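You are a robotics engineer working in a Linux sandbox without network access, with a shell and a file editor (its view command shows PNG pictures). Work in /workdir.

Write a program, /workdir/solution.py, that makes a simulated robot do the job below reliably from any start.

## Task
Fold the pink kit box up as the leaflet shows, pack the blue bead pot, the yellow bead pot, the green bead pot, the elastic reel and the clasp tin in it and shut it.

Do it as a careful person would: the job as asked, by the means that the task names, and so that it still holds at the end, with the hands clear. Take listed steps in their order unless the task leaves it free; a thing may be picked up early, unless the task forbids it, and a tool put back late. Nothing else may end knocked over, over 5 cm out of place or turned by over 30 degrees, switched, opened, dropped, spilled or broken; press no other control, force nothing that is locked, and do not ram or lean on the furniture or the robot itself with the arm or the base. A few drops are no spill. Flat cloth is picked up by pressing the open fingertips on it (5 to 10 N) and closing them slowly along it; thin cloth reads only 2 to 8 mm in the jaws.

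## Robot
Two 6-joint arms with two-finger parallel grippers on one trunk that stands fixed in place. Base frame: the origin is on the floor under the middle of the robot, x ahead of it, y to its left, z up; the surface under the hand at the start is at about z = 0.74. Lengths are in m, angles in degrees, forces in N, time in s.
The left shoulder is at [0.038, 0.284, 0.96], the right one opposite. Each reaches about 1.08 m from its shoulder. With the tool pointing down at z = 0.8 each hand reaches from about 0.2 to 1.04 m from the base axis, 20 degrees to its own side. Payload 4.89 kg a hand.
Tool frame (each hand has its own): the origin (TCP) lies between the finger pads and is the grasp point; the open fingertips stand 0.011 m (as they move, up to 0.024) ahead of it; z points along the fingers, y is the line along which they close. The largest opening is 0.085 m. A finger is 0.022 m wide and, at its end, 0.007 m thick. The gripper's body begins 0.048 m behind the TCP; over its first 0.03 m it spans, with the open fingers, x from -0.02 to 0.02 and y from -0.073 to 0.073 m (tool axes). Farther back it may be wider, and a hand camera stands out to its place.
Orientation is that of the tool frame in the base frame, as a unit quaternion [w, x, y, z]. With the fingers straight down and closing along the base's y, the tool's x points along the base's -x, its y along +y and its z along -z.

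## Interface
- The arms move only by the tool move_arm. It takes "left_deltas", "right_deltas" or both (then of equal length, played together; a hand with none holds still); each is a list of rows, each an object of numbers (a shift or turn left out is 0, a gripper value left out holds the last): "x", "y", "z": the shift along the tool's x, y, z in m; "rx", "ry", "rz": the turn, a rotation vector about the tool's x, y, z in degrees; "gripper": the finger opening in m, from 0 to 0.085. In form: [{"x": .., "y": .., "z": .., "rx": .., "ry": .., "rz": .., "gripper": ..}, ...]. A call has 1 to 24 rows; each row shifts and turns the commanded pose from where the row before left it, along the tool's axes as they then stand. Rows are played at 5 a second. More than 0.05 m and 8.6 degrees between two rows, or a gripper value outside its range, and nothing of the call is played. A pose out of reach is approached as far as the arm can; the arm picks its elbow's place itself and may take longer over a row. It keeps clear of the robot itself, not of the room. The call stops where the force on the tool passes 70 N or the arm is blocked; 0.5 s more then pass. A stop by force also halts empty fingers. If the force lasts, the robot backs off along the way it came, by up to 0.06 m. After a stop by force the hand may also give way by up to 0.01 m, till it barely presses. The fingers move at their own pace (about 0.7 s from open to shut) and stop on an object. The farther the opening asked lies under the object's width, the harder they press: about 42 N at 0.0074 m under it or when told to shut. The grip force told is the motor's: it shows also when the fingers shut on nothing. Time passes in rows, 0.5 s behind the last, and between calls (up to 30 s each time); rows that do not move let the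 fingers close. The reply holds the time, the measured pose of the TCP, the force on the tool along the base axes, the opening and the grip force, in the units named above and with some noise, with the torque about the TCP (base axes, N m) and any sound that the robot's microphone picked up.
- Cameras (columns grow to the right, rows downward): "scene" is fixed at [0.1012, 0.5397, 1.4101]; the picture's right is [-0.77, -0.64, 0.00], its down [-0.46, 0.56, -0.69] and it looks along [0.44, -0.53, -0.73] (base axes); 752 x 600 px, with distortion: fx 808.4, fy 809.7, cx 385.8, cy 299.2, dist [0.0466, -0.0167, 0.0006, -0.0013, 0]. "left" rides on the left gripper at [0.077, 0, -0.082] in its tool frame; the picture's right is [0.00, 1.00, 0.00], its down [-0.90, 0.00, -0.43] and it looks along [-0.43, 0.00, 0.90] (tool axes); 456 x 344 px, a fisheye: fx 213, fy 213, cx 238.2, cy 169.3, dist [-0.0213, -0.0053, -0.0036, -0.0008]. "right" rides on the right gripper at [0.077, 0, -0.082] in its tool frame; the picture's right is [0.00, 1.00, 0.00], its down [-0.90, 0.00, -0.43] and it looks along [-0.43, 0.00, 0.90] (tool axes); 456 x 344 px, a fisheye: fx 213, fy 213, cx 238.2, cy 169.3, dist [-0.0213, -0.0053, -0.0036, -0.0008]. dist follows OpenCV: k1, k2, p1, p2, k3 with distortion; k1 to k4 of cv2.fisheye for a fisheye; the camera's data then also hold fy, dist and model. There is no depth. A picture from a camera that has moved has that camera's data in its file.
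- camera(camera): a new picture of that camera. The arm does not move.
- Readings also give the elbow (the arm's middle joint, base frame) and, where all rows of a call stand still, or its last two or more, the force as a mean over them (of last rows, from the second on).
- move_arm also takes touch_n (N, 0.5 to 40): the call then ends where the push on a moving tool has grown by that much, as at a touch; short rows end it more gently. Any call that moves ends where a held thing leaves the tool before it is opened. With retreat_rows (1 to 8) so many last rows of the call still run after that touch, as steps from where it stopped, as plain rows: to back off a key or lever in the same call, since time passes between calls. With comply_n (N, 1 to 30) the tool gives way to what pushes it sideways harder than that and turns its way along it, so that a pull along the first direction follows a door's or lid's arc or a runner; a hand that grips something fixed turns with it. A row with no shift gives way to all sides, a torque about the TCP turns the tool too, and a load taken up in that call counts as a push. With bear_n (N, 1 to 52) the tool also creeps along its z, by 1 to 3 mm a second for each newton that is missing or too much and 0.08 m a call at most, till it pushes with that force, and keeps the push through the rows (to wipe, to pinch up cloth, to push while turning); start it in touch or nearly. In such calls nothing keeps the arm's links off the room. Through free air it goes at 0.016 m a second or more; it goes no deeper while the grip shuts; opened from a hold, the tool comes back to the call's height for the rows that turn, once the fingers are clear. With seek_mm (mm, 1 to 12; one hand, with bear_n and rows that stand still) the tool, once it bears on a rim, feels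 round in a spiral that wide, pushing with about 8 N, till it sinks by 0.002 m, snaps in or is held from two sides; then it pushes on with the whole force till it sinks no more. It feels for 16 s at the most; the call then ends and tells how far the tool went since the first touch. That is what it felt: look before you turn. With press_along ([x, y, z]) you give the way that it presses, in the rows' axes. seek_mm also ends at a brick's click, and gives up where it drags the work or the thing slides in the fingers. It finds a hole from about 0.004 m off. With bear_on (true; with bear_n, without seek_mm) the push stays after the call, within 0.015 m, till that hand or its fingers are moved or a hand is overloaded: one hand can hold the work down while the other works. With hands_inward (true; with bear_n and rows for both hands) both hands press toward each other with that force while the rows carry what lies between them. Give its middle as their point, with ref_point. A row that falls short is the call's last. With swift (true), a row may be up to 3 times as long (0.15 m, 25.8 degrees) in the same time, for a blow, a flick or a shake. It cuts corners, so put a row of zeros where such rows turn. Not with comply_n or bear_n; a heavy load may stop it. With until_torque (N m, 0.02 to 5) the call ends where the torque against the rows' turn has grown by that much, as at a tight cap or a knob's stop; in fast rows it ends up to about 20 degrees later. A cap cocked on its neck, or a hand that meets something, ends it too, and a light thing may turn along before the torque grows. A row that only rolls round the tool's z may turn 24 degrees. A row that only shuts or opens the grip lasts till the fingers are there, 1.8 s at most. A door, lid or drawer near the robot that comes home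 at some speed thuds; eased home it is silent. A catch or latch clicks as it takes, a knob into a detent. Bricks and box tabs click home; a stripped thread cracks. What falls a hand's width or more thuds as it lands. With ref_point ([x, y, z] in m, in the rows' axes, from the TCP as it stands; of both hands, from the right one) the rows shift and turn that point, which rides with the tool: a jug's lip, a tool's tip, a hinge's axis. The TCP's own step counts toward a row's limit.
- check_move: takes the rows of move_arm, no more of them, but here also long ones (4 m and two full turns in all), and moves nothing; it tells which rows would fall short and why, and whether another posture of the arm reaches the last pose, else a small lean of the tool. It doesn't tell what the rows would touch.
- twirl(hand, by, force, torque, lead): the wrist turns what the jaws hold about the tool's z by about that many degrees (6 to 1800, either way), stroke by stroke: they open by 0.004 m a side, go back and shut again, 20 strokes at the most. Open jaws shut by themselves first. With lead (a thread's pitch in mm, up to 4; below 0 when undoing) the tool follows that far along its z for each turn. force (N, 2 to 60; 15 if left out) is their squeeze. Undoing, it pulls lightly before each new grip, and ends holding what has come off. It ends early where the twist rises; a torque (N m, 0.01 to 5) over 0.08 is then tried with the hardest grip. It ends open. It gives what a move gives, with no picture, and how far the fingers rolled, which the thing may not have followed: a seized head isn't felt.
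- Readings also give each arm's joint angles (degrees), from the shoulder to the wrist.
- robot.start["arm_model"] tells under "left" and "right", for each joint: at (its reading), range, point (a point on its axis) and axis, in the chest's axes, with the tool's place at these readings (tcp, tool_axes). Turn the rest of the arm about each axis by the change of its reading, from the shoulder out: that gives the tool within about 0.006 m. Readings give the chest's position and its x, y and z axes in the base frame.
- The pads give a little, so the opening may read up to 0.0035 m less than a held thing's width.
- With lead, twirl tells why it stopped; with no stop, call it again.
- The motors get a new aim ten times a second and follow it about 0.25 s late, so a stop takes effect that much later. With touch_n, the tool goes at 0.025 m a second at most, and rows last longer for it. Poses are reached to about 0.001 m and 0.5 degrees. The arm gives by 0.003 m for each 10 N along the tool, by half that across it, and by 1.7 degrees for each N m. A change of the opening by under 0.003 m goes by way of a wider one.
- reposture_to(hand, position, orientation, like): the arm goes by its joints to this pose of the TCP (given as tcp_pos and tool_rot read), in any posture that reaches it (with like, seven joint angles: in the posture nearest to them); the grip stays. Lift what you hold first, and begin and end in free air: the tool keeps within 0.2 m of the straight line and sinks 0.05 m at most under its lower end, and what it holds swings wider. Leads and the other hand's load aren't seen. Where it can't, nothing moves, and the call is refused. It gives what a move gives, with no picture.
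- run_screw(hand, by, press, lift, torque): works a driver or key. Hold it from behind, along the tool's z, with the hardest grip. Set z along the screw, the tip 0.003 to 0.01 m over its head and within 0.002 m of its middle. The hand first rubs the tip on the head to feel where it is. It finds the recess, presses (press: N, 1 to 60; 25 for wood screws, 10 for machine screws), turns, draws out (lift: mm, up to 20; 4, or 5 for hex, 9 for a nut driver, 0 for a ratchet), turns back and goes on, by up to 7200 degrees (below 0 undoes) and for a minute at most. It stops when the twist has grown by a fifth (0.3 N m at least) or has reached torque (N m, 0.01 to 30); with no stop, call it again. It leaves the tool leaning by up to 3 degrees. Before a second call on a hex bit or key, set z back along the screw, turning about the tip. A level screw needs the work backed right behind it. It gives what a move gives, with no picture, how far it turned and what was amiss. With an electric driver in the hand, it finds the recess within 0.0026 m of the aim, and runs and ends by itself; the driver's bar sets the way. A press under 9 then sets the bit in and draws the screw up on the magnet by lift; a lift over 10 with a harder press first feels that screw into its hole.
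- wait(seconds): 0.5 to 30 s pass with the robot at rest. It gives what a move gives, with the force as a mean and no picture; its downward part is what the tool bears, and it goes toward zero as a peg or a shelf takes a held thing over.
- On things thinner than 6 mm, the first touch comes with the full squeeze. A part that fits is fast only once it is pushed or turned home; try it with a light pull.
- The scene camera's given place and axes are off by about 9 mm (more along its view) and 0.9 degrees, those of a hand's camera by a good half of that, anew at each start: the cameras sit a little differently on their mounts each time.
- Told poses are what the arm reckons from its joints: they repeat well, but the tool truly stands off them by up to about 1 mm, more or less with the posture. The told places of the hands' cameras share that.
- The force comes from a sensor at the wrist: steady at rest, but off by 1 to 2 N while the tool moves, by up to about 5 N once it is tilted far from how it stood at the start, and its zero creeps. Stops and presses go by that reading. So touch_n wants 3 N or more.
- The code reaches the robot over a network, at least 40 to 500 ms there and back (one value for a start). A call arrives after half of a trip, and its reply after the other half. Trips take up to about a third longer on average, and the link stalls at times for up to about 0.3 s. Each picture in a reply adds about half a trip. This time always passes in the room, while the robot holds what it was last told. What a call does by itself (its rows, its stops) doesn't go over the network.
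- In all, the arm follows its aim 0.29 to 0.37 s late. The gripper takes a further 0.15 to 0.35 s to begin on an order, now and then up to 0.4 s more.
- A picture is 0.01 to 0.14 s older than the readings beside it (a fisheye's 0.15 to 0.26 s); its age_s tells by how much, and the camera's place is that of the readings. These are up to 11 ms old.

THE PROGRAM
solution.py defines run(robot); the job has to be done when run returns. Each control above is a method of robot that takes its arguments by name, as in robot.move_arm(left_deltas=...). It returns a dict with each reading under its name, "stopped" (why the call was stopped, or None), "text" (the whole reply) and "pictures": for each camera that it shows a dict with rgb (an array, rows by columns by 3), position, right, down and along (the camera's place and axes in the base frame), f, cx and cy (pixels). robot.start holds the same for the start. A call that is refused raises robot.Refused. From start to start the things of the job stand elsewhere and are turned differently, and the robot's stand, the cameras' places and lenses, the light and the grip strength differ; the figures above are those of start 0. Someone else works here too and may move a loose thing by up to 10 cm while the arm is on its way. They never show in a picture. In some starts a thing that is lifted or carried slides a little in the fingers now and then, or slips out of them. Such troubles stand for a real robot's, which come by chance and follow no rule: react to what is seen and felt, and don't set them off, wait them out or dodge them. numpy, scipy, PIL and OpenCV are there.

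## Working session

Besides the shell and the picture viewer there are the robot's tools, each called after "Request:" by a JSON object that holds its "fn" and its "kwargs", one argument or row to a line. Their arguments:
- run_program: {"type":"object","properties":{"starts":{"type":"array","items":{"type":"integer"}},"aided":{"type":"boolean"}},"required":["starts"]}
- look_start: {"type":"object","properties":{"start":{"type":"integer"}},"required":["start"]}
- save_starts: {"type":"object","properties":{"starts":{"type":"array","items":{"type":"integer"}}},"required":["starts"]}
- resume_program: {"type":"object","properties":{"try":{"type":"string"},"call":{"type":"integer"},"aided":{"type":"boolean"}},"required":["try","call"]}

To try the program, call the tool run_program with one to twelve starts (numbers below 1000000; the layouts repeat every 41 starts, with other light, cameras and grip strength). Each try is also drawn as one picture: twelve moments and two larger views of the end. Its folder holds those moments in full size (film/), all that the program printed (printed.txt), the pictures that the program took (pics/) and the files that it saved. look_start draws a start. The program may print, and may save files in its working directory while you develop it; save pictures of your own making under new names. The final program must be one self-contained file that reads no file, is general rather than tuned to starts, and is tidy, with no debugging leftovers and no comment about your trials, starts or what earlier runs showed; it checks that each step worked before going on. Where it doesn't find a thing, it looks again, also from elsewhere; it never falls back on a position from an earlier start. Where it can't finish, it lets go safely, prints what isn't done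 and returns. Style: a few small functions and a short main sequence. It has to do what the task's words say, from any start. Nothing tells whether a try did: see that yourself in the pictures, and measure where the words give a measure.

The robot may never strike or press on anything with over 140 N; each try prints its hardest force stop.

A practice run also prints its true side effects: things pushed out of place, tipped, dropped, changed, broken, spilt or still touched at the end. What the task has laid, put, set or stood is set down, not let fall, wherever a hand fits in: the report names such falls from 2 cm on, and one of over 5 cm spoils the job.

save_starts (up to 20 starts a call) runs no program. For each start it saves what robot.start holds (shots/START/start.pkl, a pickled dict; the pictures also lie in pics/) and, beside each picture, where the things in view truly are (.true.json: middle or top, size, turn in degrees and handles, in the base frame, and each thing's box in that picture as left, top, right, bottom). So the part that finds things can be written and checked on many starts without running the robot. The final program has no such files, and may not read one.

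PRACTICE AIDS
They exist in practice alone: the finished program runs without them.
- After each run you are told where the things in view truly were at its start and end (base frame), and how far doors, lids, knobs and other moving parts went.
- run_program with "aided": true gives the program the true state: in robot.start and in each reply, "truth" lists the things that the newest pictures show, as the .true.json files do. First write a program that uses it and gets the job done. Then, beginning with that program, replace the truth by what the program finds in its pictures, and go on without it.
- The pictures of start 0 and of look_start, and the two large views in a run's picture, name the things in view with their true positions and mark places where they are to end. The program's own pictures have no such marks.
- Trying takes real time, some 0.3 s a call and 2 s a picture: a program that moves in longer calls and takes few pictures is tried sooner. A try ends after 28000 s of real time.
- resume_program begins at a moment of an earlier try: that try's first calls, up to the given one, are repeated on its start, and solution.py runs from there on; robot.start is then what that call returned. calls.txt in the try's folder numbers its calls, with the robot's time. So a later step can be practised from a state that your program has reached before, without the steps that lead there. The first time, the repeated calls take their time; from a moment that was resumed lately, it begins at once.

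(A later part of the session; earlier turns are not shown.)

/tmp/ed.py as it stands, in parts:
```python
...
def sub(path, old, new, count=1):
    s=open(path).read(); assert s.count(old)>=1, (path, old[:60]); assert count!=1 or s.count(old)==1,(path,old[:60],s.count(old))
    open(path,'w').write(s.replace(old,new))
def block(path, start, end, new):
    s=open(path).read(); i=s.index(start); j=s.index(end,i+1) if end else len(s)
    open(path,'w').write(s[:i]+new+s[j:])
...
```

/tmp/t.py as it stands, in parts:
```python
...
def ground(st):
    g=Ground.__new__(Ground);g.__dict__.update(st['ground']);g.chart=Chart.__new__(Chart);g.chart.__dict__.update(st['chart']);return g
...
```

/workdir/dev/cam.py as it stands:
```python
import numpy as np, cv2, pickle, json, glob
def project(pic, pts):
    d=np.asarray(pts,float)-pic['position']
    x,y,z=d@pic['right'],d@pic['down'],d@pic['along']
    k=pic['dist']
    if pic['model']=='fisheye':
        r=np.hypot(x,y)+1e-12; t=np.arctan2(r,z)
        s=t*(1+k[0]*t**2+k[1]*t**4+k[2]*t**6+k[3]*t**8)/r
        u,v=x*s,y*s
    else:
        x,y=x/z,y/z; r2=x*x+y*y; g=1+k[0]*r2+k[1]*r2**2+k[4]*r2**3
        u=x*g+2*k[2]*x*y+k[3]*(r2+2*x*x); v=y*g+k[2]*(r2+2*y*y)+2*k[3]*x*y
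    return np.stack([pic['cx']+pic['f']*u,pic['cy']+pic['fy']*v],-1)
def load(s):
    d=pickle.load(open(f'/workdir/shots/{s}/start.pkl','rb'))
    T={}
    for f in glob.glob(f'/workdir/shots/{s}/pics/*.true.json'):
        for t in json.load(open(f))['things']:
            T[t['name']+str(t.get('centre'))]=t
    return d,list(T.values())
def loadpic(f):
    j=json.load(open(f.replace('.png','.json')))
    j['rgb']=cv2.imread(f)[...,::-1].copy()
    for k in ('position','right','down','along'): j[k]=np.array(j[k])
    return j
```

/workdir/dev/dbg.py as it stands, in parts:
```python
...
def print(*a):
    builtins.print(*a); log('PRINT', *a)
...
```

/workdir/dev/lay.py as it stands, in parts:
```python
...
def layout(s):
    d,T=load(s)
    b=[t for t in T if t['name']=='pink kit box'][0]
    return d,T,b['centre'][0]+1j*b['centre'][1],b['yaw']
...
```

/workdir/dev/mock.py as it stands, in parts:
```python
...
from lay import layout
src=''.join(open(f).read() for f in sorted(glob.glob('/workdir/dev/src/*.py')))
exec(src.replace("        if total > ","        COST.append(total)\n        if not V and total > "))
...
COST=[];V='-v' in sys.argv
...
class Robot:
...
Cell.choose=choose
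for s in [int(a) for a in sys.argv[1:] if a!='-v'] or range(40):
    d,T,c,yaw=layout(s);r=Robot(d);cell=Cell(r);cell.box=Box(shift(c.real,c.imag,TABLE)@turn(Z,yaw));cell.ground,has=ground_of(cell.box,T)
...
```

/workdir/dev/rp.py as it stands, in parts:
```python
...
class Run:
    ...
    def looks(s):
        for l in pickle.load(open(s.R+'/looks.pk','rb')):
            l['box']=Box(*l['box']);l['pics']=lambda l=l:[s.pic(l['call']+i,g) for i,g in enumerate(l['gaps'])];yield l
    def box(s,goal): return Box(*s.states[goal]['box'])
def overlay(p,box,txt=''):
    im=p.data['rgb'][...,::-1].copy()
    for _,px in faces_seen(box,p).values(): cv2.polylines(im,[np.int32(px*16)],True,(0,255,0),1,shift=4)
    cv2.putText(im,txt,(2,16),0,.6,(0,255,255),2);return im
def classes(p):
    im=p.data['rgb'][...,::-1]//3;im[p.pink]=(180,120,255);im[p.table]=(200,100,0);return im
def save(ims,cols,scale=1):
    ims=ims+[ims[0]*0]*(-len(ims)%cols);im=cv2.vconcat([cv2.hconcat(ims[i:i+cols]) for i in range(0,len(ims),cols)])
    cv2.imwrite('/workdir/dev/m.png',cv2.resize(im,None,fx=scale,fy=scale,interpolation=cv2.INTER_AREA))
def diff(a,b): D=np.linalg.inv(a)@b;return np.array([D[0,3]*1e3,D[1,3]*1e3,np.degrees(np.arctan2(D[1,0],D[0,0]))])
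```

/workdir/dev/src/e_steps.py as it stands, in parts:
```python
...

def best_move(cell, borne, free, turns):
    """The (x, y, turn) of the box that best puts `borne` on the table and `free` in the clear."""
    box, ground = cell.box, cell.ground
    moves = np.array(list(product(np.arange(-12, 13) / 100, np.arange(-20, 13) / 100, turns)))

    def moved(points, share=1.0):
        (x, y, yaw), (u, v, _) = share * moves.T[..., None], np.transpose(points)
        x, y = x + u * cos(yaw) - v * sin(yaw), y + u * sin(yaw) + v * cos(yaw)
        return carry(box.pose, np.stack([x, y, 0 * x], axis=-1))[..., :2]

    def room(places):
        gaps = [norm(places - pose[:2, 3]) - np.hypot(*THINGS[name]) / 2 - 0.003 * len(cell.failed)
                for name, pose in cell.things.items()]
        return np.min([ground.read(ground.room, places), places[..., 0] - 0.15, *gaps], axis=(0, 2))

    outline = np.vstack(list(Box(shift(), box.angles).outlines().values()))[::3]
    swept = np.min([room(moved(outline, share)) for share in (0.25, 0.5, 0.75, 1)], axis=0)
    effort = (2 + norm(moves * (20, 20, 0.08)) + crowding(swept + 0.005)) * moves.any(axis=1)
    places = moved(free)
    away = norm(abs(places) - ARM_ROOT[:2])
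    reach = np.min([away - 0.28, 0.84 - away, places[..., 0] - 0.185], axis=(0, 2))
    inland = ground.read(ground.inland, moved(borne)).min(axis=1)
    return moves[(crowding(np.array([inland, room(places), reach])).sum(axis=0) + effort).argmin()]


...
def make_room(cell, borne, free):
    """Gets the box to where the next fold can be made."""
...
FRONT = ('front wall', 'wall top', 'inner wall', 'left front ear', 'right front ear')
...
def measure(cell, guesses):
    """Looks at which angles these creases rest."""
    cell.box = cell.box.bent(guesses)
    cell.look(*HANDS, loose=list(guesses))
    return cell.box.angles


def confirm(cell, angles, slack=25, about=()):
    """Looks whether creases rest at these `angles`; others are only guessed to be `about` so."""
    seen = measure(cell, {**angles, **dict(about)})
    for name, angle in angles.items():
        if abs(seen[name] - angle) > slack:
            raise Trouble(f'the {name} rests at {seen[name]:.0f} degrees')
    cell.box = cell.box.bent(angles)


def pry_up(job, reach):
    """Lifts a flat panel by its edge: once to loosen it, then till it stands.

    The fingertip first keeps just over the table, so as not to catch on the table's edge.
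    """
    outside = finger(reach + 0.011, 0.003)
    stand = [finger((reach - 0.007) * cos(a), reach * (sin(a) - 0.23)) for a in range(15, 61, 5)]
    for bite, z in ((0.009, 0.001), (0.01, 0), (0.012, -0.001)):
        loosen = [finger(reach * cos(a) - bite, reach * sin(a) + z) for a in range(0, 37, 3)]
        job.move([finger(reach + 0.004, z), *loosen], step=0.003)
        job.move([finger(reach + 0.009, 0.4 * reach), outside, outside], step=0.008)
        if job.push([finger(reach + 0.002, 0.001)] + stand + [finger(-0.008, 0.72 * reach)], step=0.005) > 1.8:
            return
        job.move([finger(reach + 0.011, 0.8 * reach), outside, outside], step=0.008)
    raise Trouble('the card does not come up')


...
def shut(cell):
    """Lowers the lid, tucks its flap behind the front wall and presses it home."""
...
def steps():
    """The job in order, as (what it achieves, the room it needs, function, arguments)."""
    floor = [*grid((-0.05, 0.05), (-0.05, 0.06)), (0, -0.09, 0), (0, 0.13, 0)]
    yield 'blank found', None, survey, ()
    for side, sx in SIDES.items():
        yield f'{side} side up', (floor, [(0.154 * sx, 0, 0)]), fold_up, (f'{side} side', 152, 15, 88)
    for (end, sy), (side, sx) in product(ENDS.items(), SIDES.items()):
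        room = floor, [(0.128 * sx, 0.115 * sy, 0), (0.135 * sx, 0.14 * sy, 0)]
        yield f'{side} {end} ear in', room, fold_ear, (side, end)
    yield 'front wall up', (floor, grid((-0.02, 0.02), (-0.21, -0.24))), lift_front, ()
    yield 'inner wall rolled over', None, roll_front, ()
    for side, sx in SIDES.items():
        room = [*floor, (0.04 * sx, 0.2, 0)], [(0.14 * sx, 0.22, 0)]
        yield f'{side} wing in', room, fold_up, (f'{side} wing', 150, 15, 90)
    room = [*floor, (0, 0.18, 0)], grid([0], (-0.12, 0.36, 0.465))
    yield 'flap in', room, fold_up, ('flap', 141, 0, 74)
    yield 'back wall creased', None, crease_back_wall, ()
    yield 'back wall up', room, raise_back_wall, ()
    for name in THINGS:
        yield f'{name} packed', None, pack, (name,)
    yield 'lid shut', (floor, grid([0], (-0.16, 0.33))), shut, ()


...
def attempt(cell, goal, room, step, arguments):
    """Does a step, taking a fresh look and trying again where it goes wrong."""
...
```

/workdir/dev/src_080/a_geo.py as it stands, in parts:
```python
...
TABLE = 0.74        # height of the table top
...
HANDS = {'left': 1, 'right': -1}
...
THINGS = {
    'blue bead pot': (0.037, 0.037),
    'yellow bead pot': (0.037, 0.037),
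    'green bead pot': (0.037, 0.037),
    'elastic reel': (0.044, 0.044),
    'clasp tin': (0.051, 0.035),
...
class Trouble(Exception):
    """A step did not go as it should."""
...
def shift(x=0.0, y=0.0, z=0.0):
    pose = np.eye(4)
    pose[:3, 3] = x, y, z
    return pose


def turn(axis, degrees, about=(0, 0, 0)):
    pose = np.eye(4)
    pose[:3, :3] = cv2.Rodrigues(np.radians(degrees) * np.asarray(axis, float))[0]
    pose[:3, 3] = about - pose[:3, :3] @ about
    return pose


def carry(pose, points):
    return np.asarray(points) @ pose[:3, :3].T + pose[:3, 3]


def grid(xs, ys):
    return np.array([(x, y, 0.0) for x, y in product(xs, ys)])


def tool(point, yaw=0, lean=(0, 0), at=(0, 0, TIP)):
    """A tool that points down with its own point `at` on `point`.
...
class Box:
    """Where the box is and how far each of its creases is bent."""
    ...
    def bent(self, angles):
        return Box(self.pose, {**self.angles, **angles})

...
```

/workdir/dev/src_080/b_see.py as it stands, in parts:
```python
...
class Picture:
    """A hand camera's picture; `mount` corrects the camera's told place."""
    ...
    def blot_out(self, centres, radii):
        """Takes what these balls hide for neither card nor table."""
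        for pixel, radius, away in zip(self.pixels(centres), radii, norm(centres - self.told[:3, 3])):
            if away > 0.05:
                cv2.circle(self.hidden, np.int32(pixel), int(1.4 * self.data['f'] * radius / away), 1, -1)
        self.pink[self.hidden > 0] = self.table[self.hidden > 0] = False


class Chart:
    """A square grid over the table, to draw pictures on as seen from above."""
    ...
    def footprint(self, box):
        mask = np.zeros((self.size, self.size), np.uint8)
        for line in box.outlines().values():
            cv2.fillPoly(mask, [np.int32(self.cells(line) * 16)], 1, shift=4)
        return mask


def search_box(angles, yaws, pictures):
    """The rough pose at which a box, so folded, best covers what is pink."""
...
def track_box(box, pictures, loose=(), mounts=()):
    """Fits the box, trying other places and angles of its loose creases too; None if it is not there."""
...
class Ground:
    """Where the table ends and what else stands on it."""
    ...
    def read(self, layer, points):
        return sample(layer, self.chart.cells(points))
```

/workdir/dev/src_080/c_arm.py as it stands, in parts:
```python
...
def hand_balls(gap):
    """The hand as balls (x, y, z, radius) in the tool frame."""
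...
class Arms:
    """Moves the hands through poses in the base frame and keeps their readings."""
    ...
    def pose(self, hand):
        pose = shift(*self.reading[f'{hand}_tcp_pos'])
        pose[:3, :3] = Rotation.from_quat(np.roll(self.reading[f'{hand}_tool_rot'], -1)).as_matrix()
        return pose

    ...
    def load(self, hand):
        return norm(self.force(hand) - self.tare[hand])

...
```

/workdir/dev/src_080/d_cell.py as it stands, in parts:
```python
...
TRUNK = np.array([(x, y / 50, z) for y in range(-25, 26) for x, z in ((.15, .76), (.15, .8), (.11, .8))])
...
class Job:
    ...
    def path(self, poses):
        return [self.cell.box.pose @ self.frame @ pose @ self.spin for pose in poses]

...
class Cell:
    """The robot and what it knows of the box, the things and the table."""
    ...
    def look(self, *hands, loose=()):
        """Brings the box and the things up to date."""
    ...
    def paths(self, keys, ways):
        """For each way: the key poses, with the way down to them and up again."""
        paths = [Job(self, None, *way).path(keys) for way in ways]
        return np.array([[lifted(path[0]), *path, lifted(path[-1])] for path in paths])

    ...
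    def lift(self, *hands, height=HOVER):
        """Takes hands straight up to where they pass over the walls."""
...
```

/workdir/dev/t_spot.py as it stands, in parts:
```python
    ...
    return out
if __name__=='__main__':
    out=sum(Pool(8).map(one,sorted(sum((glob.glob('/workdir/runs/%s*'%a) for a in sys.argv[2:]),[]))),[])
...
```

```bash
cd /workdir && cp dev/final_083.py solution.py; grep -n "==\|choose\|PRINT" runs/084_start287/log.txt | cut -c1-170; echo; sed -n '/== right side up/,/== left back ear/p' runs/084_start291/log.txt | cut -c1-220
```

```text
1:== blank found  call 0 t 0 real 0
4:== right side up  call 14 t 22 real 39
5:  14 choose left spin 0 at [ 7.6 -2. ] | other tip [-3.1  2.6  0.6] lean [-14.  26.] yaw 30 | cost 1.4 (0.6s)
8:== left side up  call 29 t 75 real 99
9:  29 choose right spin 0 at [-7.6  2. ] | other tip [ 2.3 -2.5  0.6] lean [ 10. -17.] yaw 2 | cost 4.6 (0.6s)
12:== right back ear in  call 44 t 126 real 157
13:  44 choose right spin -90 at [0. 0.] | other tip [ 1.1 -3.   0.6] lean [-10. -17.] yaw -2 | cost 1.4 (0.8s)
16:== left back ear in  call 54 t 150 real 188
17:  54 choose right spin -60 at [0. 0.] | other tip [ 1.  -3.1 -0.7] lean [-10. -17.] yaw -1 | cost -2.1 (0.8s)
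20:== right front ear in  call 63 t 169 real 223
21:  64 choose left spin 30 at [0. 0.] | other tip [0.6 2.5 0.7] lean [-10.  17.] yaw 88 | cost 3.1 (0.8s)
24:== left front ear in  call 75 t 198 real 264
25:  75 choose left spin -30 at [0. 0.] | other tip [ 0.6  2.5 -0.6] lean [-10.  17.] yaw 89 | cost 2.7 (0.8s)
28:== front wall up  call 85 t 223 real 300
29:  86 choose left spin 0 at [0. 0.] | other tip [-14.   23.4  20. ] lean [-5.  9.] yaw 66 | cost 4.2 (0.0s)
32:  94 choose left spin 0 at [ 0.  -8.2] | other tip [-0.6  3.5  0.7] lean [10. 17.] yaw -152 | cost 7.9 (0.2s)
35:== inner wall rolled over  call 108 t 281 real 382
36:  108 choose left spin 0 at [0. 0.] | other tip [-0.6  3.5  0.7] lean [10. 17.] yaw -152 | cost 6.6 (0.3s)
39:== right wing in  call 121 t 314 real 420
40:  122 choose left spin 0 at [0. 0.] | other tip [-5.   9.6 13.3] lean [ 8. 14.] yaw -177 | cost 0.5 (0.0s)
43:  132 choose left spin 0 at [ 7.2 20.2] | other tip [-2.7 24.7  0.6] lean [-10.  17.] yaw -178 | cost 3.7 (0.4s)
46:== left wing in  call 147 t 384 real 501
47:  147 choose left spin 0 at [0. 0.] | other tip [-2.5 24.7 10. ] lean [-10.  17.] yaw -178 | cost 0.8 (0.0s)
50:  157 choose right spin 0 at [-7.2 24.2] | other tip [ 2.7 19.7  0.6] lean [ 10. -17.] yaw 2 | cost 2.5 (0.5s)
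53:== flap in  call 172 t 455 real 584
54:  172 choose left spin 0 at [0. 0.] | other tip [-11.7  24.2  10. ] lean [ 0. -3.] yaw -180 | cost 0.5 (0.0s)
57:  182 choose right spin 0 at [ 0.  28.5] | other tip [ 0.6 18.5  0.7] lean [-10. -17.] yaw 28 | cost 2.3 (0.7s)
61:== back wall creased  call 197 t 514 real 651
62:  197 choose right spin 180 at [0. 0.] | other tip [-0.  -8.3  5.3] lean [  3. -10.] yaw -45 | cost 18.5 (0.0s)
65:== back wall up  call 210 t 541 real 681
66:  210 choose right spin 0 at [-3.   8.2] | other tip [ 0.  -8.3  5.3] lean [  3. -10.] yaw -45 | cost 17.9 (0.0s)
69:== blue bead pot packed  call 224 t 583 real 728
70:  226 choose left spin 0 at [-12.3  -7.9] | other tip [-4.7 34.4 13.3] lean [-2. 23.] yaw 76 | cost 2.1 (0.1s)
71:  231 choose left spin 0 at [0.  0.4] | other tip [-4.7 34.4 13.3] lean [-2. 23.] yaw 76 | cost 0.9 (0.0s)
74:== yellow bead pot packed  call 239 t 610 real 752
75:  239 choose left spin 0 at [-16.3  12.1] | other tip [-4.8 34.4 13.3] lean [-3. 23.] yaw 76 | cost 6.4 (0.1s)
76:  244 choose left spin 0 at [-4.3  0.4] | other tip [-4.8 34.4 13.3] lean [-3. 23.] yaw 76 | cost 7.2 (0.0s)
79:== green bead pot packed  call 252 t 632 real 777
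80:  252 choose left spin 0 at [-17.8  20.2] | other tip [-6.3 38.4 16. ] lean [-2. 19.] yaw 65 | cost 6.0 (0.1s)
81:  257 choose left spin 0 at [4.3 0.4] | other tip [-6.3 38.4 16. ] lean [-2. 19.] yaw 65 | cost 6.9 (0.0s)
84:== elastic reel packed  call 265 t 658 real 804
85:  265 choose right spin 0 at [-13.5  31.6] | other tip [ 4.4  0.4 10. ] lean [-0. -0.] yaw -0 | cost 6.0 (0.0s)
86:  270 choose right spin 0 at [-0.  -4.3] | other tip [ 14.9 -20.8  30. ] lean [-0.  0.] yaw 20 | cost 6.4 (0.0s)
89:== clasp tin packed  call 278 t 683 real 827
90:  278 choose right spin 0 at [-19.2  37.5] | other tip [ 15.  -20.7  30. ] lean [0. 0.] yaw 20 | cost 7.8 (0.0s)
91:  283 choose right spin 0 at [0.  4.7] | other tip [ 15.  -20.7  30. ] lean [0. 0.] yaw 20 | cost 6.4 (0.0s)
94:== lid shut  call 291 t 710 real 851
95:  291 choose right spin 180 at [0. 0.] | other tip [ 15.  -20.7  30. ] lean [0. 0.] yaw 20 | cost 4.2 (0.0s)
98:  301 choose right spin 0 at [-3.   8.2] | other tip [-0.  -8.3  5.3] lean [  3. -26.] yaw -91 | cost 29.3 (0.0s)
101:== hands clear  call 322 t 786 real 946
104:PRINT The box is packed and shut.

== right side up  call 14 t 20 real 37
  14 choose left spin 0 at [7.6 2. ] | other tip [-2.8 -3.   0.5] lean [-20.   0.] yaw 90 | cost 1.7 (0.5s)
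  17 look err[ 1.2 -0.8 -0.5] moved[ 1.8  0.7 -0.4]
  29 look err[ 2.1 -0.7 -0.2] moved[-2.7 -0.6  1.3] rs=89/88 rbe=-17/-13 rfe=-13/-13
== left side up  call 29 t 70 real 104
  29 choose right spin 0 at [-7.6  2. ] | other tip [ 2.3 -2.5  0.6] lean [ 10. -17.] yaw 2 | cost 2.5 (0.5s)
  32 look err[ 1.1 -0.5 -0. ]
  44 look err[0.3 0.6 0.2] moved[ 1.9 -0.  -0.8] ls=88/88 lbe=-14/-13 lfe=-12/-13
== right back ear in  call 44 t 118 real 162
  44 choose left spin 90 at [0. 0.] | other tip [-1.4 -3.   0.6] lean [-10. -17.] yaw 178 | cost 1.6 (0.9s)
  47 look err[1.2 1.7 0.3]
  54 look err[ 0.8  0.3 -0.7] moved[-0.8 -2.3  0. ] rs=113/83 rbe=89/92
PRINT right back ear in: the right side rests at 113 degrees
  57 look err[-0.5  1.2 -0.8] rs=81/83
  57 choose left spin 60 at [0. 0.] | other tip [-1.4 -3.   0.6] lean [-10. -17.] yaw 178 | cost 1.6 (0.9s)
  60 look err[ 0.3  1.9 -0.7]
  67 look err[ 0.4  0.  -0.5] moved[ 0.1 -1.9  0.2] rs=93/82 rbe=67/94
== left back ear in  call 67 t 163 real 234
```

```bash
cd /workdir && cat > /tmp/r287.py <<'EOF'
import sys;sys.path.insert(0,'/workdir/dev')
exec(open('/workdir/dev/rp.py').read())
R='/workdir/runs/083_start287'
files=[f for f in sorted(glob.glob(R+'/pics/*.png')) if '/000_' not in f]
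st=Run('084_start287').states['lid shut']
mounts={h:np.zeros(6) for h in HANDS}
def pic(f,gap=0):
    p=Picture(loadpic(f),mounts['left' if 'left' in f else 'right'])
    M=np.eye(4);M[:3]=np.transpose([(0,1,0),(-.902,0,-.431),(-.431,0,.902),(.077,0,-.082)]);b=hand_balls(gap)[:10]
    p.blot_out(carry(p.told@np.linalg.inv(M),b[:,:3]),b[:,3]);p.tool=p.told@np.linalg.inv(M);return p
P=[pic(f) for f in files[2:10]]
rough=search_box({},np.arange(0,360,3),P[:6]);box=track_box(rough,P[:6],(),list(mounts.values()));box=track_box(box,P,(),list(mounts.values()))
g=Ground(box,P)
b=Box(shift(.468,.125,TABLE)@turn(Z,154),st['box'][1])
print({k:round(v) for k,v in b.angles.items()})
last=[pic(f,0.035 if 'left' in f else 0) for f in files[-12:]]
for f,p in zip(files[-12:],last): print(f[-13:],p.tool[:3,3]*100)
out=[]
for i in range(0,12,2):
    bb=track_box(b,last[i:i+2],FRONT if i else ())
    print(i,bb and (diff(b.pose,bb.pose),{k:round(v) for k,v in bb.angles.items() if abs(v-b.angles[k])>2}))
pickle.dump(dict(ground={k:v for k,v in g.__dict__.items() if k!='chart'},chart=g.chart.__dict__,box=(b.pose,b.angles),aim={'left':last[0].tool,'right':last[1].tool},packed=st['packed']),open('/tmp/s287.pk','wb'))
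im=np.dstack([(g.inland>0)*120,(g.room<0)*200,g.chart.footprint(b)*255]).astype(np.uint8)
save([overlay(last[0],b),overlay(last[1],b),cv2.resize(im,(456,344),interpolation=0)],3)
EOF
python3 /tmp/r287.py
```

```text
{'floor': 0, 'front wall': 90, 'wall top': 82, 'inner wall': 97, 'back wall': 37, 'lid': 0, 'flap': 71, 'right side': 86, 'right wing': 90, 'right back ear': 88, 'right front ear': 90, 'left side': 86, 'left wing': 90, 'left back ear': 88, 'left front ear': 90}
/334_left.png [ 40.   42.1 106.1]
335_right.png [50.1 19.5 86.3]
/337_left.png [ 40.   42.1 106.1]
338_right.png [50.1 19.5 98.4]
/339_left.png [ 40.   42.1 106.1]
340_right.png [50.1 19.5 98.4]
/341_left.png [ 40.   42.1 106.1]
342_right.png [50.1 19.5 98.4]
/343_left.png [ 40.   42.1 106.1]
344_right.png [50.1 19.5 98.4]
/345_left.png [ 40.   42.1 106.1]
346_right.png [50.1 19.5 98.4]
0 (array([ 0.6,  0.5, -0.2]), {})
2 (array([-0.4,  1.5, -0.3]), {'front wall': 86, 'wall top': 90, 'right front ear': 82})
4 (array([-0.3,  1.5, -0.3]), {'front wall': 86, 'wall top': 90, 'right front ear': 82, 'left front ear': 103})
6 (array([-0.3,  1.5, -0.3]), {'front wall': 86, 'inner wall': 91, 'right front ear': 82})
8 (array([-0.4,  1.7, -0.3]), {'front wall': 86, 'inner wall': 90, 'right front ear': 98})
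10 (array([-0.3,  1.6, -0.3]), {'front wall': 86, 'wall top': 90, 'right front ear': 82})
```

View /workdir/dev/m.png

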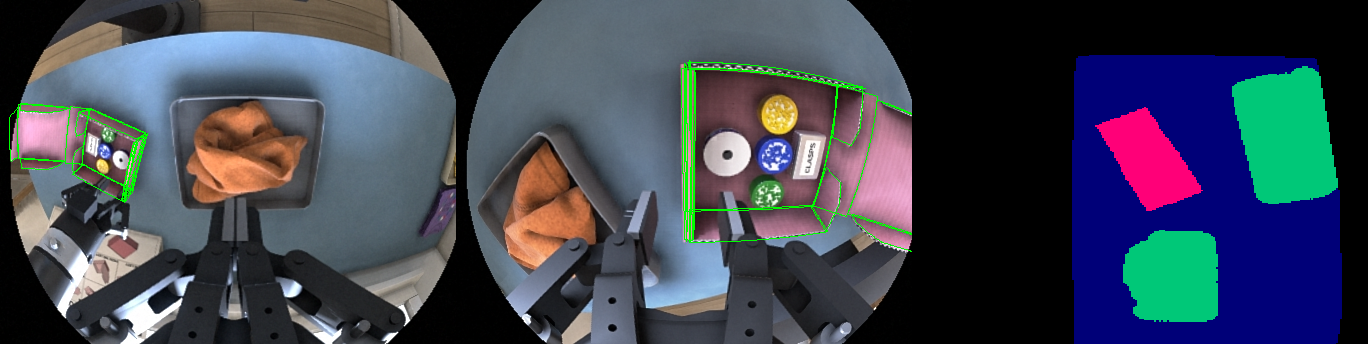

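```bash
cd /workdir && cat > /tmp/m287.py <<'EOF'
import sys,pickle;sys.argv=['x','-v']
s=open('/workdir/dev/mock.py').read()
exec(s[:s.index('for s in [int(a)')])
st=pickle.load(open('/tmp/s287.pk','rb'))
d,T,c,yaw=layout(0)
def mk():
    cell=Cell(Robot(d));cell.box=Box(*st['box']);cell.ground=Ground.__new__(Ground);cell.ground.__dict__.update(st['ground'])
    cell.ground.chart=Chart.__new__(Chart);cell.ground.chart.__dict__.update(st['chart']);cell.arms.aim=dict(st['aim']);cell.arms.gap={'left':0,'right':.035};cell.real={};cell.packed=st['packed']
    return cell
cell=mk();goal='shut'
TREE=cKDTree(np.vstack([cell.ground.clutter,TRUNK]))
if __name__=='__main__':
  room=list(steps())[-1][1]
  print(best_move(cell,*room,range(-20,21,5)))
  for dx,dy,da in [(0,0,0),(.0006,.0005,-.2),(-.0003,.0015,-.3),(0,.01,0),(0,-.01,0),(.01,0,0),(-.01,0,0),(0,0,3),(0,0,-3)]:
    cell=mk();cell.box.pose=cell.box.pose@shift(dx,dy)@turn(Z,da);print(dx,dy,da);shut(cell)
EOF
python3 /tmp/m287.py
```

```text
[0. 0. 0.]
0 0 0
    right spin 0 | other tip [ 0.   -8.28  5.3 ] lean [  3. -26.] yaw -91 | 293.0
    WHY shut right spare [-12. 163. 213. 233. 236.] roll [-64. -40. -31. -28. -27.] ob 49 key4 ball0 at [0.55 0.1  0.79] | other sp 78 ob 2 b0 | hh 48 4 16 16
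0.0006 0.0005 -0.2
    right spin 0 | other tip [ 0.   -8.28  5.3 ] lean [  3. -26.] yaw -91 | 445.6
    WHY shut right spare [-14. 162. 212. 234. 236.] roll [-64. -40. -31. -28. -26.] ob 49 key4 ball0 at [0.55 0.1  0.79] | other sp 78 ob 2 b0 | hh 48 4 16 16
-0.0003 0.0015 -0.3
    right spin 0 | other tip [ 0.   -8.28  5.3 ] lean [  3. -26.] yaw -91 | 531.0
    WHY shut right spare [-15. 162. 212. 234. 236.] roll [-64. -40. -31. -28. -26.] ob 49 key4 ball0 at [0.55 0.1  0.79] | other sp 78 ob 2 b0 | hh 48 4 16 16
0 0.01 0
    right spin 0 | other tip [ 0.   -8.28  5.3 ] lean [  3. -26.] yaw -91 | 1693.0
    WHY shut right spare [-21. 159. 209. 233. 235.] roll [-67. -41. -32. -28. -27.] ob 49 key4 ball0 at [0.54 0.09 0.79] | other sp 80 ob 2 b0 | hh 48 4 16 16
0 -0.01 0
    right spin 0 | other tip [ 0.   -8.28  5.3 ] lean [  3. -26.] yaw -91 | 62.1
    WHY shut right spare [ -3. 167. 217. 234. 236.] roll [-62. -40. -31. -27. -26.] ob 49 key4 ball0 at [0.55 0.11 0.79] | other sp 76 ob 2 b0 | hh 48 4 16 16
0.01 0 0
    right spin 0 | other tip [ 0.   -8.28  5.3 ] lean [  3. -26.] yaw -91 | 1194.3
    WHY shut right spare [-19. 154. 204. 235. 237.] roll [-63. -39. -30. -27. -26.] ob 49 key4 ball0 at [0.54 0.11 0.79] | other sp 77 ob 2 b0 | hh 48 4 16 16
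-0.01 0 0
    right spin 0 | other tip [ 0.   -8.28  5.3 ] lean [  3. -26.] yaw -91 | 80.5
    WHY shut right spare [ -5. 172. 222. 232. 234.] roll [-65. -42. -32. -29. -27.] ob 49 key4 ball0 at [0.56 0.1  0.79] | other sp 79 ob 2 b0 | hh 48 4 16 16
0 0 3
    right spin 0 | other tip [ 0.   -8.28  5.3 ] lean [  3. -26.] yaw -91 | 24.1
0 0 -3
    right spin 0 | other tip [ 0.   -8.28  5.3 ] lean [  3. -26.] yaw -91 | 11242.6
    WHY shut right spare [-30. 153. 209. 239. 241.] roll [-59. -36. -28. -25. -23.] ob 49 key4 ball0 at [0.55 0.1  0.79] | other sp 74 ob 2 b0 | hh 48 4 16 16
```

```bash
cd /workdir && cat > /tmp/r291.py <<'EOF'
import sys;sys.path.insert(0,'/workdir/dev')
exec(open('/workdir/dev/rp.py').read())
r=Run('084_start291');ims=[]
for l in r.looks():
    if l['call']==53 or ('back wall' in l['loose'] and l['box'].angles['back wall']==37):
        P=l['pics']();b=track_box(l['box'],P,l['loose']);print(l['call'],l['loose'],[round(b.angles[n]) for n in l['loose']])
        for p in P: ims+=[overlay(p,b,str(l['call'])),classes(p)]
save(ims,4,0.8)
EOF
python3 /tmp/r291.py; grep -n camera runs/083_start291/calls.txt | sed -n '70,110p' | tr '\n' ';'
```

```text
53 ['right side', 'right back ear'] [113, 89]
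231 ['back wall', 'lid'] [37, 0]
218:218 538.2 s camera;227:227 567.6 s camera;228:228 567.8 s camera;231:231 572.1 s camera;232:232 572.3 s camera;234:234 579.9 s camera;235:235 580.1 s camera;243:243 607.2 s camera;244:244 607.4 s camera;248:248 613.9 s camera;254:254 623.6 s camera;259:259 631.8 s camera;262:262 639.5 s camera;268:268 649.4 s camera;273:273 657.6 s camera;275:275 660.0 s camera;281:281 669.5 s camera;286:286 677.7 s camera;288:288 682.1 s camera;294:294 693.2 s camera;299:299 701.4 s camera;301:301 705.6 s camera;307:307 716.1 s camera;312:312 724.2 s camera;315:315 732.3 s camera;316:316 732.4 s camera;332:332 778.4 s camera;333:333 778.6 s camera;
```

View /workdir/dev/m.png

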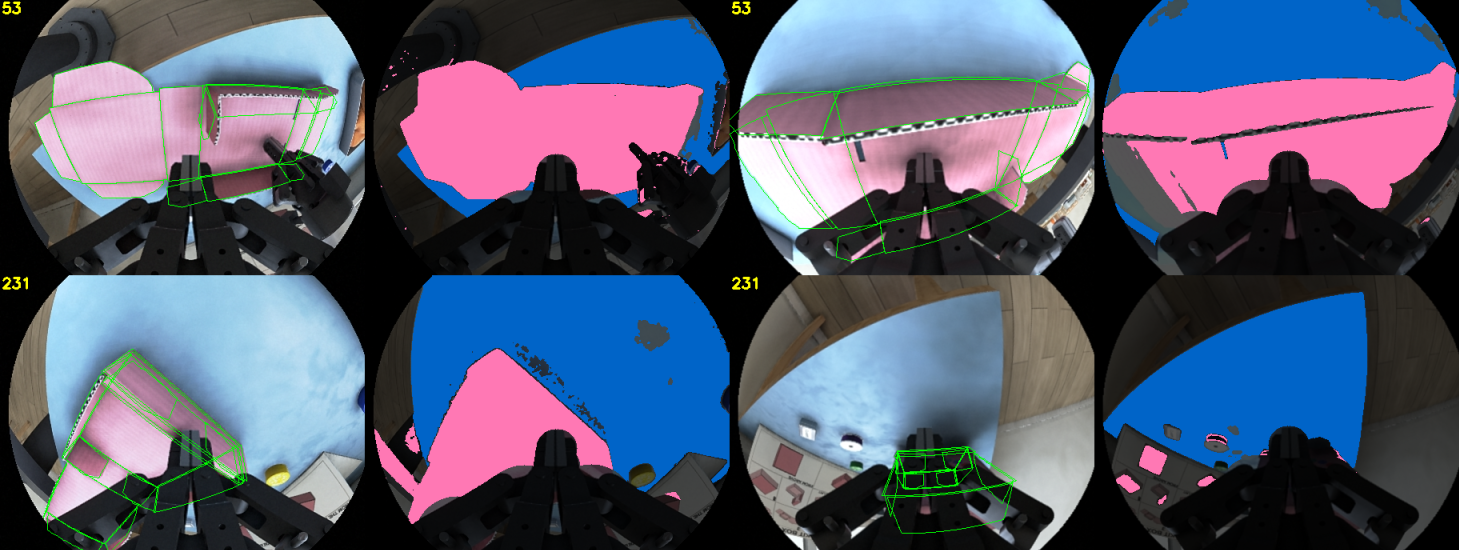

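```bash
cd /workdir && cat > /tmp/r291b.py <<'EOF'
import sys;sys.path.insert(0,'/workdir/dev')
exec(open('/workdir/dev/rp.py').read())
r=Run('084_start291');ang=r.states['blue bead pot packed']['box'][1]
R='/workdir/runs/083_start291'
calls=[int(l.split()[0]) for l in open(R+'/calls.txt') if 'camera' in l]
files=[f for f in sorted(glob.glob(R+'/pics/*.png')) if '/000_' not in f]
r.files=dict(zip(calls[::-1],files[::-1]));print([c for c in calls if 190<c<250])
b=Box(shift(.622,.086,TABLE)@turn(Z,118),ang);ims=[]
for c in [c for c in calls if 205<c<245 and c+1 in calls]:
    P=[r.pic(c),r.pic(c+1)]
    bb=track_box(b,P,['back wall','lid']);print(c,bb and (diff(b.pose,bb.pose),bb.angles['back wall'],bb.angles['lid']))
    if c in (227,243):
        for p in P: ims+=[overlay(p,b,str(c)),classes(p)]
save(ims,4,0.8)
EOF
python3 /tmp/r291b.py
```

```text
[196, 197, 201, 202, 210, 211, 214, 215, 217, 218, 227, 228, 231, 232, 234, 235, 243, 244, 248]
210 (array([ 2.4,  2.3, -0.7]), np.float64(128.2094224682084), np.float64(-1.354761076387167))
214 (array([ 1.9,  1.7, -0.9]), np.float64(35.642104735593435), np.float64(2.198414201859276))
217 (array([ 2.3,  1.6, -0.8]), np.float64(37.0), np.float64(-1.110223024625156e-16))
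227 (array([ 2. ,  1.8, -0.8]), np.float64(37.0), np.float64(0.0))
231 (array([ 4.3,  1.3, -1. ]), np.float64(33.16342919301686), np.float64(8.648073464182742))
234 (array([ 2.2,  1.8, -1. ]), np.float64(37.0), np.float64(-1.3877787807811055e-17))
243 (array([ 1.5,  1.7, -0.9]), np.float64(36.9791298894161), np.float64(-0.011131199858633773))
```

View /workdir/dev/m.png

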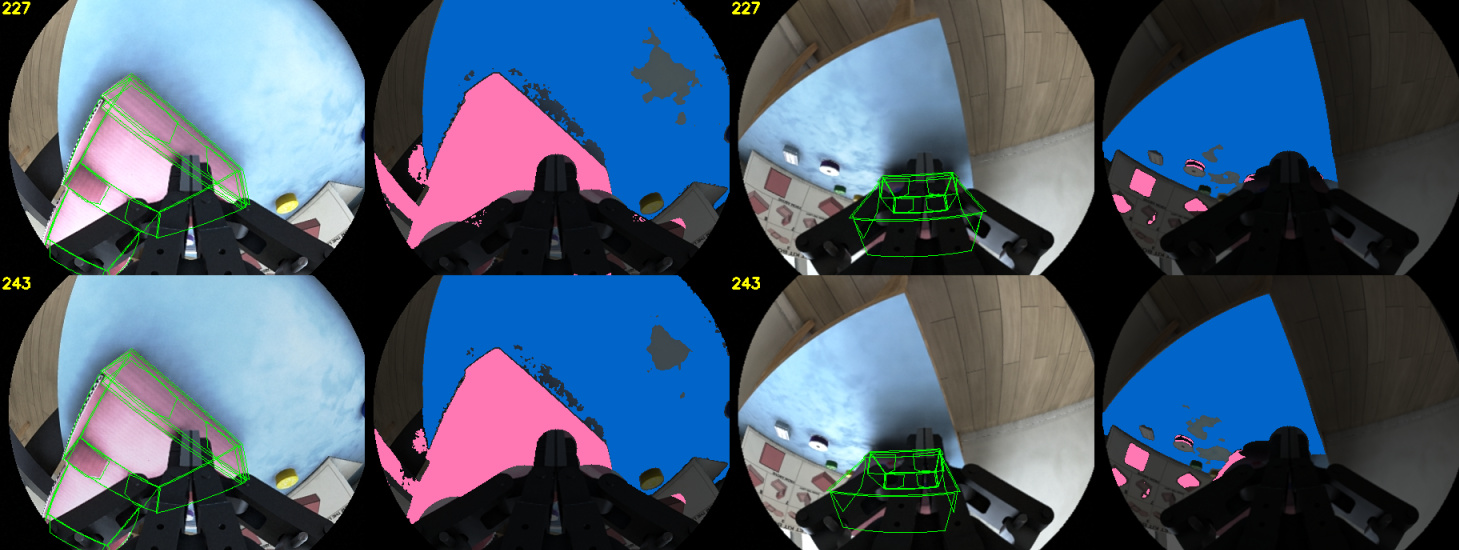

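```bash
cd /workdir && nproc && cat dev/lay.py && ls -d runs/069_* runs/074_* runs/078_* runs/080_* runs/083_* | wc -l && cat > /tmp/mkmaps.py <<'EOF'
import sys,os;sys.path.insert(0,'/workdir/dev')
exec(open('/workdir/dev/rp.py').read())
os.makedirs('/workdir/dev/maps',exist_ok=True)
Rs=sorted(sum([glob.glob('/workdir/runs/%s_*'%n) for n in ('069','074','078','080','083')],[]))
for R in Rs[int(sys.argv[1])::2]:
    files=[f for f in sorted(glob.glob(R+'/pics/*.png')) if '/000_' not in f]
    mounts={h:np.zeros(6) for h in HANDS}
    def pic(f,gap=0):
        p=Picture(loadpic(f),mounts['left' if 'left' in f else 'right'])
        M=np.eye(4);M[:3]=np.transpose([(0,1,0),(-.902,0,-.431),(-.431,0,.902),(.077,0,-.082)]);b=hand_balls(gap)[:10]
        p.tool=p.told@np.linalg.inv(M);p.blot_out(carry(p.tool,b[:,:3]),b[:,3]);return p
    P=[pic(f) for f in files[2:10]]
    try:
        rough=search_box({},np.arange(0,360,3),P[:6]);box=track_box(rough,P[:6],(),list(mounts.values()));box=track_box(box,P,(),list(mounts.values()))
        g=Ground(box,P)
    except Exception as e: print(R,'skip');continue
    pickle.dump(dict(ground={k:np.float32(v) for k,v in g.__dict__.items() if k!='chart'},chart=g.chart.__dict__,pose=box.pose),open('/workdir/dev/maps/%s.pk'%R.split('start')[1],'wb'))
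EOF
export OMP_NUM_THREADS=1; python3 /tmp/mkmaps.py 0 & python3 /tmp/mkmaps.py 1; wait; ls dev/maps | wc -l
```

```text
2
import sys;sys.path.insert(0,'/workdir/dev')
from cam import *
def layout(s):
    d,T=load(s)
    b=[t for t in T if t['name']=='pink kit box'][0]
    return d,T,b['centre'][0]+1j*b['centre'][1],b['yaw']
if __name__=='__main__':
    ims=[];names={}
    for s in range(40):
        try: d,T,c,yaw=layout(s)
        except Exception as e: print(s,e);ims.append(np.zeros((300,250,3),np.uint8));continue
        for t in T: names.setdefault(t['name'],[]).append(s)
        xs=np.arange(250)/330-.5;ys=.42-np.arange(300)/330
        X,Y=np.meshgrid(xs,ys);w=(X+1j*Y)*np.exp(1j*np.radians(yaw))+c
        P=np.stack([w.real,w.imag,np.full(X.shape,.742)],-1)
        out=np.zeros((300,250,3),np.uint8);best=np.full(X.shape,-1.)
        for k in ('scene','left','right'):
            pic=d['pictures'][k];uv=project(pic,P).astype(np.float32)
            im=cv2.remap(pic['rgb'][...,::-1].copy(),uv[...,0],uv[...,1],cv2.INTER_LINEAR)
            f=im.astype(float)+1;B,G,R=f[...,0],f[...,1],f[...,2]
            sc=(f.max(2)>12)*(1+((B>R*1.25)&(G>R*1.1)&(B>60))*2+((R>G*1.15)&(B>G*.92))*3+(f.max(2)>70)*.5)+.01*(k=='scene')
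            sc[(P-pic['position'])@pic['along']<0]=-1
            m=sc>best;out[m]=im[m];best[m]=sc[m]
        r=(0-c)*np.exp(-1j*np.radians(yaw));r=r/abs(r)
        cv2.arrowedLine(out,(165,139),(int(165+40*r.real),int(139-40*r.imag)),(0,0,0),1)
        cv2.putText(out,'%d'%s,(2,14),0,.5,(0,255,255),2)
        ims.append(out)
    cv2.imwrite('/workdir/dev/m.png',cv2.vconcat([cv2.hconcat(ims[i:i+8]) for i in range(0,40,8)]))
    print({k:len(set(v)) for k,v in names.items() if 'kit box' not in k})
60
60
```

```bash
cd /workdir && cat > dev/mc.py <<'EOF'
"""mc.py part nparts seed [patchfile]: planning-only Monte Carlo on recorded table maps"""
import sys,pickle,os,io,contextlib
part,parts,seed=map(int,sys.argv[1:4]);patch=sys.argv[4:];sys.argv=['x']
s=open('/workdir/dev/mock.py').read()
if os.environ.get('SRC'): s=s.replace('/workdir/dev/src/',os.environ['SRC']+'/')
exec(s[:s.index('for s in [int(a)')])
def mv(self,paths,step=0,gaps=(),**k):
    self.aim.update({h:p[-1] for h,p in paths.items()});self.gap.update(dict(gaps));return True
Arms.move=mv
def trav(self,goals,gaps=()): self.arms.aim.update(goals);self.arms.gap.update(dict(gaps))
Cell.travel=trav
N=[0]
def slide_box(cell,walled,x,y,yaw,_s=slide_box):
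    _s(cell,walled,x,y,yaw);N[0]+=1;cell.box.pose=cell.box.pose@shift(*rng.normal(0,.003,2))@turn(Z,rng.normal(0,2))
def let_go(cell): cell.lift(*HANDS,height=.22)
for p in patch: exec(open(p).read())
for f in sorted(glob.glob('/workdir/dev/maps/*.pk'))[part::parts]:
    n=int(os.path.basename(f)[:-3]);st=pickle.load(open(f,'rb'));rng=np.random.default_rng([n,seed])
    if os.environ.get('ONLY') and str(n) not in os.environ['ONLY'].split(): continue
    try: d,T,c,yaw=layout(n%41)
    except Exception: continue
    cell=Cell(Robot(d));cell.box=Box(st['pose']@shift(*rng.normal(0,.004,2))@turn(Z,rng.normal(0,2)))
    g=cell.ground=Ground.__new__(Ground);g.__dict__.update(st['ground']);g.chart=Chart.__new__(Chart);g.chart.__dict__.update(st['chart'])
    its=[t for k in('bead pot','elastic reel','clasp tin') for t in T if t['name']==k];its=its[:1]*(5-len(its))+its
    cell.real={k:shift(*t['centre'][:2],TABLE)@turn(Z,t['yaw']+90) for k,t in zip(THINGS,its)};cell.things=dict(cell.real)
    for h,p in zip(HANDS,sorted(carry(cell.box.pose,[(0,-.1,.13),(0,.2,.13)]),key=lambda p:-p[1])): cell.arms.aim[h]=tool(p,180);cell.arms.gap[h]=0
    msg='';N[0]=0
    for goal,room,fn,a in list(steps())[1:]:
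        if fn is pack: cell.lift(*HANDS);cell.real.pop(a[0]);cell.things.pop(a[0]);continue
        COST.clear();out=io.StringIO()
        with contextlib.redirect_stdout(out): ok=attempt(cell,goal,room,fn,a)
        if not ok or cell.failed or max(COST)>50: msg+=' [%s %s%s]'%(goal,'FAIL '*(not ok),' '.join('%.0f'%c for c in COST))
        if not ok: break
        cell.box.pose=cell.box.pose@shift(*rng.normal(0,.001,2))@turn(Z,rng.normal(0,.6))
    print(n,'(%d)'%(n%41),'slides',N[0],msg,flush=True)
EOF
export OMP_NUM_THREADS=1; time (python3 dev/mc.py 0 2 0 > /tmp/a.txt 2>&1 & python3 dev/mc.py 1 2 0 > /tmp/b.txt 2>&1; wait); cat /tmp/a.txt /tmp/b.txt | grep -v "slides [0-9]* $"; cat /tmp/a.txt /tmp/b.txt | awk '{s+=$4} END {print NR, s/NR}'
```

```text
Still running in the background as job /tmp/bash_jobs.1000/84b9cdc708ec (pid 16050).
```

```bash
cat /tmp/bash_jobs.1000/84b9cdc708ec/std*
```

```text
real	12m29.071s
user	21m30.977s
sys	2m16.119s
264 (18) slides 6  [front wall up 1 97]
59 3.42373
```

```bash
cd /workdir && cat > /tmp/pv.py <<'EOF'
V=True
def attempt(cell,goal,room,fn,a):
    cell.failed=[]
    with contextlib.redirect_stdout(sys.__stdout__):
        print(goal)
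        p0=cell.box.pose
        if room: make_room(cell,*room)
        D=np.linalg.inv(p0)@cell.box.pose;print('  moved',D[:2,3]*100,'at',cell.box.pose[:2,3],np.degrees(np.arctan2(cell.box.pose[1,0],cell.box.pose[0,0])).round())
        fn(cell,*a)
    return True
EOF
ONLY=264 python3 dev/mc.py 0 1 0 /tmp/pv.py | sed -n '/^front wall/,$p'; cat /tmp/ed.py
```

```text
front wall up
    left spin 180 | other tip [ 3.26 31.12 23.3 ] lean [3. 6.] yaw 22 | 1.3
  moved [9.66 9.38] at [ 0.29 -0.08] -168.0
    left spin 0 | other tip [1.07 3.96 0.63] lean [-10.  17.] yaw 2 | 97.2
    WHY front wall up left spare [-7.  3. 18. 29.] roll [40. 36. 30. 27.] ob 31 key0 ball3 at [0.15 0.12 0.8 ] | other sp 91 ob 8 b2 | hh 22 3 16 9
inner wall rolled over
  moved [0. 0.] at [ 0.29 -0.08] -168.0
    left spin 0 | other tip [0.61 3.5  0.69] lean [-10.  17.] yaw -28 | 6.9
right wing in
    left spin 0 | other tip [-0.71 14.43 16.64] lean [-6. 12.] yaw -24 | 0.4
  moved [ -8.35 -15.16] at [0.33 0.09] -170.0
    right spin 0 | other tip [-2.72 19.17  0.89] lean [-30.   0.] yaw -34 | 1.6
left wing in
    left spin 0 | other tip [11.88 22.22 10.  ] lean [0. 3.] yaw -1 | 0.6
  moved [0.82 0.23] at [0.32 0.09] -172.0
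    right spin 180 | other tip [ 3.15 20.13  0.79] lean [ -0. -30.] yaw -27 | 4.2
flap in
  moved [ 0. -0.] at [0.32 0.09] -172.0
    right spin 0 | other tip [-0.65 18.47  0.63] lean [ -0. -20.] yaw -28 | 2.4
back wall creased
  moved [0. 0.] at [0.33 0.09] -172.0
    right spin 0 | other tip [ 0.   -8.28  5.3 ] lean [  3. -10.] yaw -45 | 18.1
back wall up
  moved [ 0. -0.] at [0.33 0.09] -172.0
    right spin 180 | other tip [-0.   -8.28  5.3 ] lean [  3. -10.] yaw -45 | 17.8
lid shut
  moved [-0.  0.] at [0.32 0.09] -172.0
    right spin 0 | other tip [-0.   -8.28  5.3 ] lean [  3. -18.] yaw -90 | 25.1
264 (18) slides 6  [front wall up 1 97]
import re
def sub(path, old, new, count=1):
    s=open(path).read(); assert s.count(old)>=1, (path, old[:60]); assert count!=1 or s.count(old)==1,(path,old[:60],s.count(old))
    open(path,'w').write(s.replace(old,new))
def block(path, start, end, new):
    s=open(path).read(); i=s.index(start); j=s.index(end,i+1) if end else len(s)
    open(path,'w').write(s[:i]+new+s[j:])
A,B,C,D,E=['/workdir/dev/src/%s.py'%n for n in ('a_geo','b_see','c_arm','d_cell','e_steps')]
```

```bash
cd /workdir && cp -r dev/src dev/src_083 && python3 - <<'EOF'
exec(open('/tmp/ed.py').read())
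sub(E,"""    yield 'lid shut', (floor, grid([0], (-0.16, 0.33))), shut, ()""","""    yield 'lid shut', (floor, grid([0], (-0.16, 0.33, 0.45))), shut, ()""")
block(E,"def confirm(","def pry_up(",'''def confirm(cell, angles, slack=25, about=()):
    """Looks whether creases rest at these `angles`; others are only guessed to be `about` so."""
    def amiss():
        return [f'the {name} rests at {cell.box.angles[name]:.0f} degrees'
                for name in angles if abs(cell.box.angles[name] - angles[name]) > slack]

    measure(cell, {**angles, **dict(about)})
    if amiss():     # from higher up the cameras see more of the box
        cell.lift(*HANDS, height=0.22)
        cell.look(*HANDS, loose=list(angles))
    if amiss():
        raise Trouble(', '.join(amiss()))
    cell.box = cell.box.bent(angles)


''')
EOF
cat > /tmp/pfast.py <<'EOF'
_t=src[src.index('def best_move'):src.index('def slide_box')]
exec(_t.replace('def best_move','def zero_cost').replace('np.arange(-12, 13) / 100, np.arange(-20, 13) / 100, turns','[0.],[0.],[0.]').replace('return moves[(crowding','return ((crowding').replace('+ effort).argmin()]','+ effort).min())'))
def best_move(cell,*a,_b=best_move): return np.zeros(3) if zero_cost(cell,*a)<2.2 else _b(cell,*a)
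EOF
cat > /tmp/pjog.py <<'EOF'
def attempt(cell,goal,room,fn,a,_a=attempt):
    if room: cell.box.pose=cell.box.pose@shift(*rng.normal(0,.008,2))@turn(Z,rng.normal(0,2.5))
    return _a(cell,goal,room,fn,a)
EOF
cat > dev/mc.sh <<'EOF'
export OMP_NUM_THREADS=1; cd /workdir; s=$1; shift
python3 dev/mc.py 0 2 $s /tmp/pfast.py "$@" > /tmp/a.txt 2>&1 & python3 dev/mc.py 1 2 $s /tmp/pfast.py "$@" > /tmp/b.txt 2>&1; wait
echo seed $s; cat /tmp/a.txt /tmp/b.txt | grep -v "slides [0-9]* $"; cat /tmp/a.txt /tmp/b.txt | awk '{s+=$4} END {print NR, s/NR}'
EOF
time (bash dev/mc.sh 0; bash dev/mc.sh 1 /tmp/pjog.py; bash dev/mc.sh 2 /tmp/pjog.py)
```

```text
seed 0
264 (18) slides 6  [front wall up 1 97]
59 3.47458
Still running in the background as job /tmp/bash_jobs.1000/ad267d35dbc5 (pid 16171).
```

```bash
cat /tmp/bash_jobs.1000/ad267d35dbc5/std*; cd /workdir; cat > /tmp/m287b.py <<'EOF'
__name__='x';exec(open('/tmp/m287.py').read())
room=list(steps())[-1][1];m=best_move(cell,*room,range(-20,21,5));print(m)
make_room(cell,*room);shut(cell)
EOF
python3 /tmp/m287b.py
```

```text
real	19m42.160s
user	33m29.925s
sys	3m2.876s
seed 0
264 (18) slides 6  [front wall up 1 97]
59 3.47458
seed 1
59 3.74576
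seed 2
261 (15) slides 5  [front wall up 1 102]
59 3.79661
[-0.02  0.   10.  ]
    right spin 180 | other tip [ 19.14 -23.64  29.77] lean [ 0. -0.] yaw 26 | 3.2
    right spin 0 | other tip [-0.   -8.28  5.3 ] lean [  3. -26.] yaw -91 | 19.7
```

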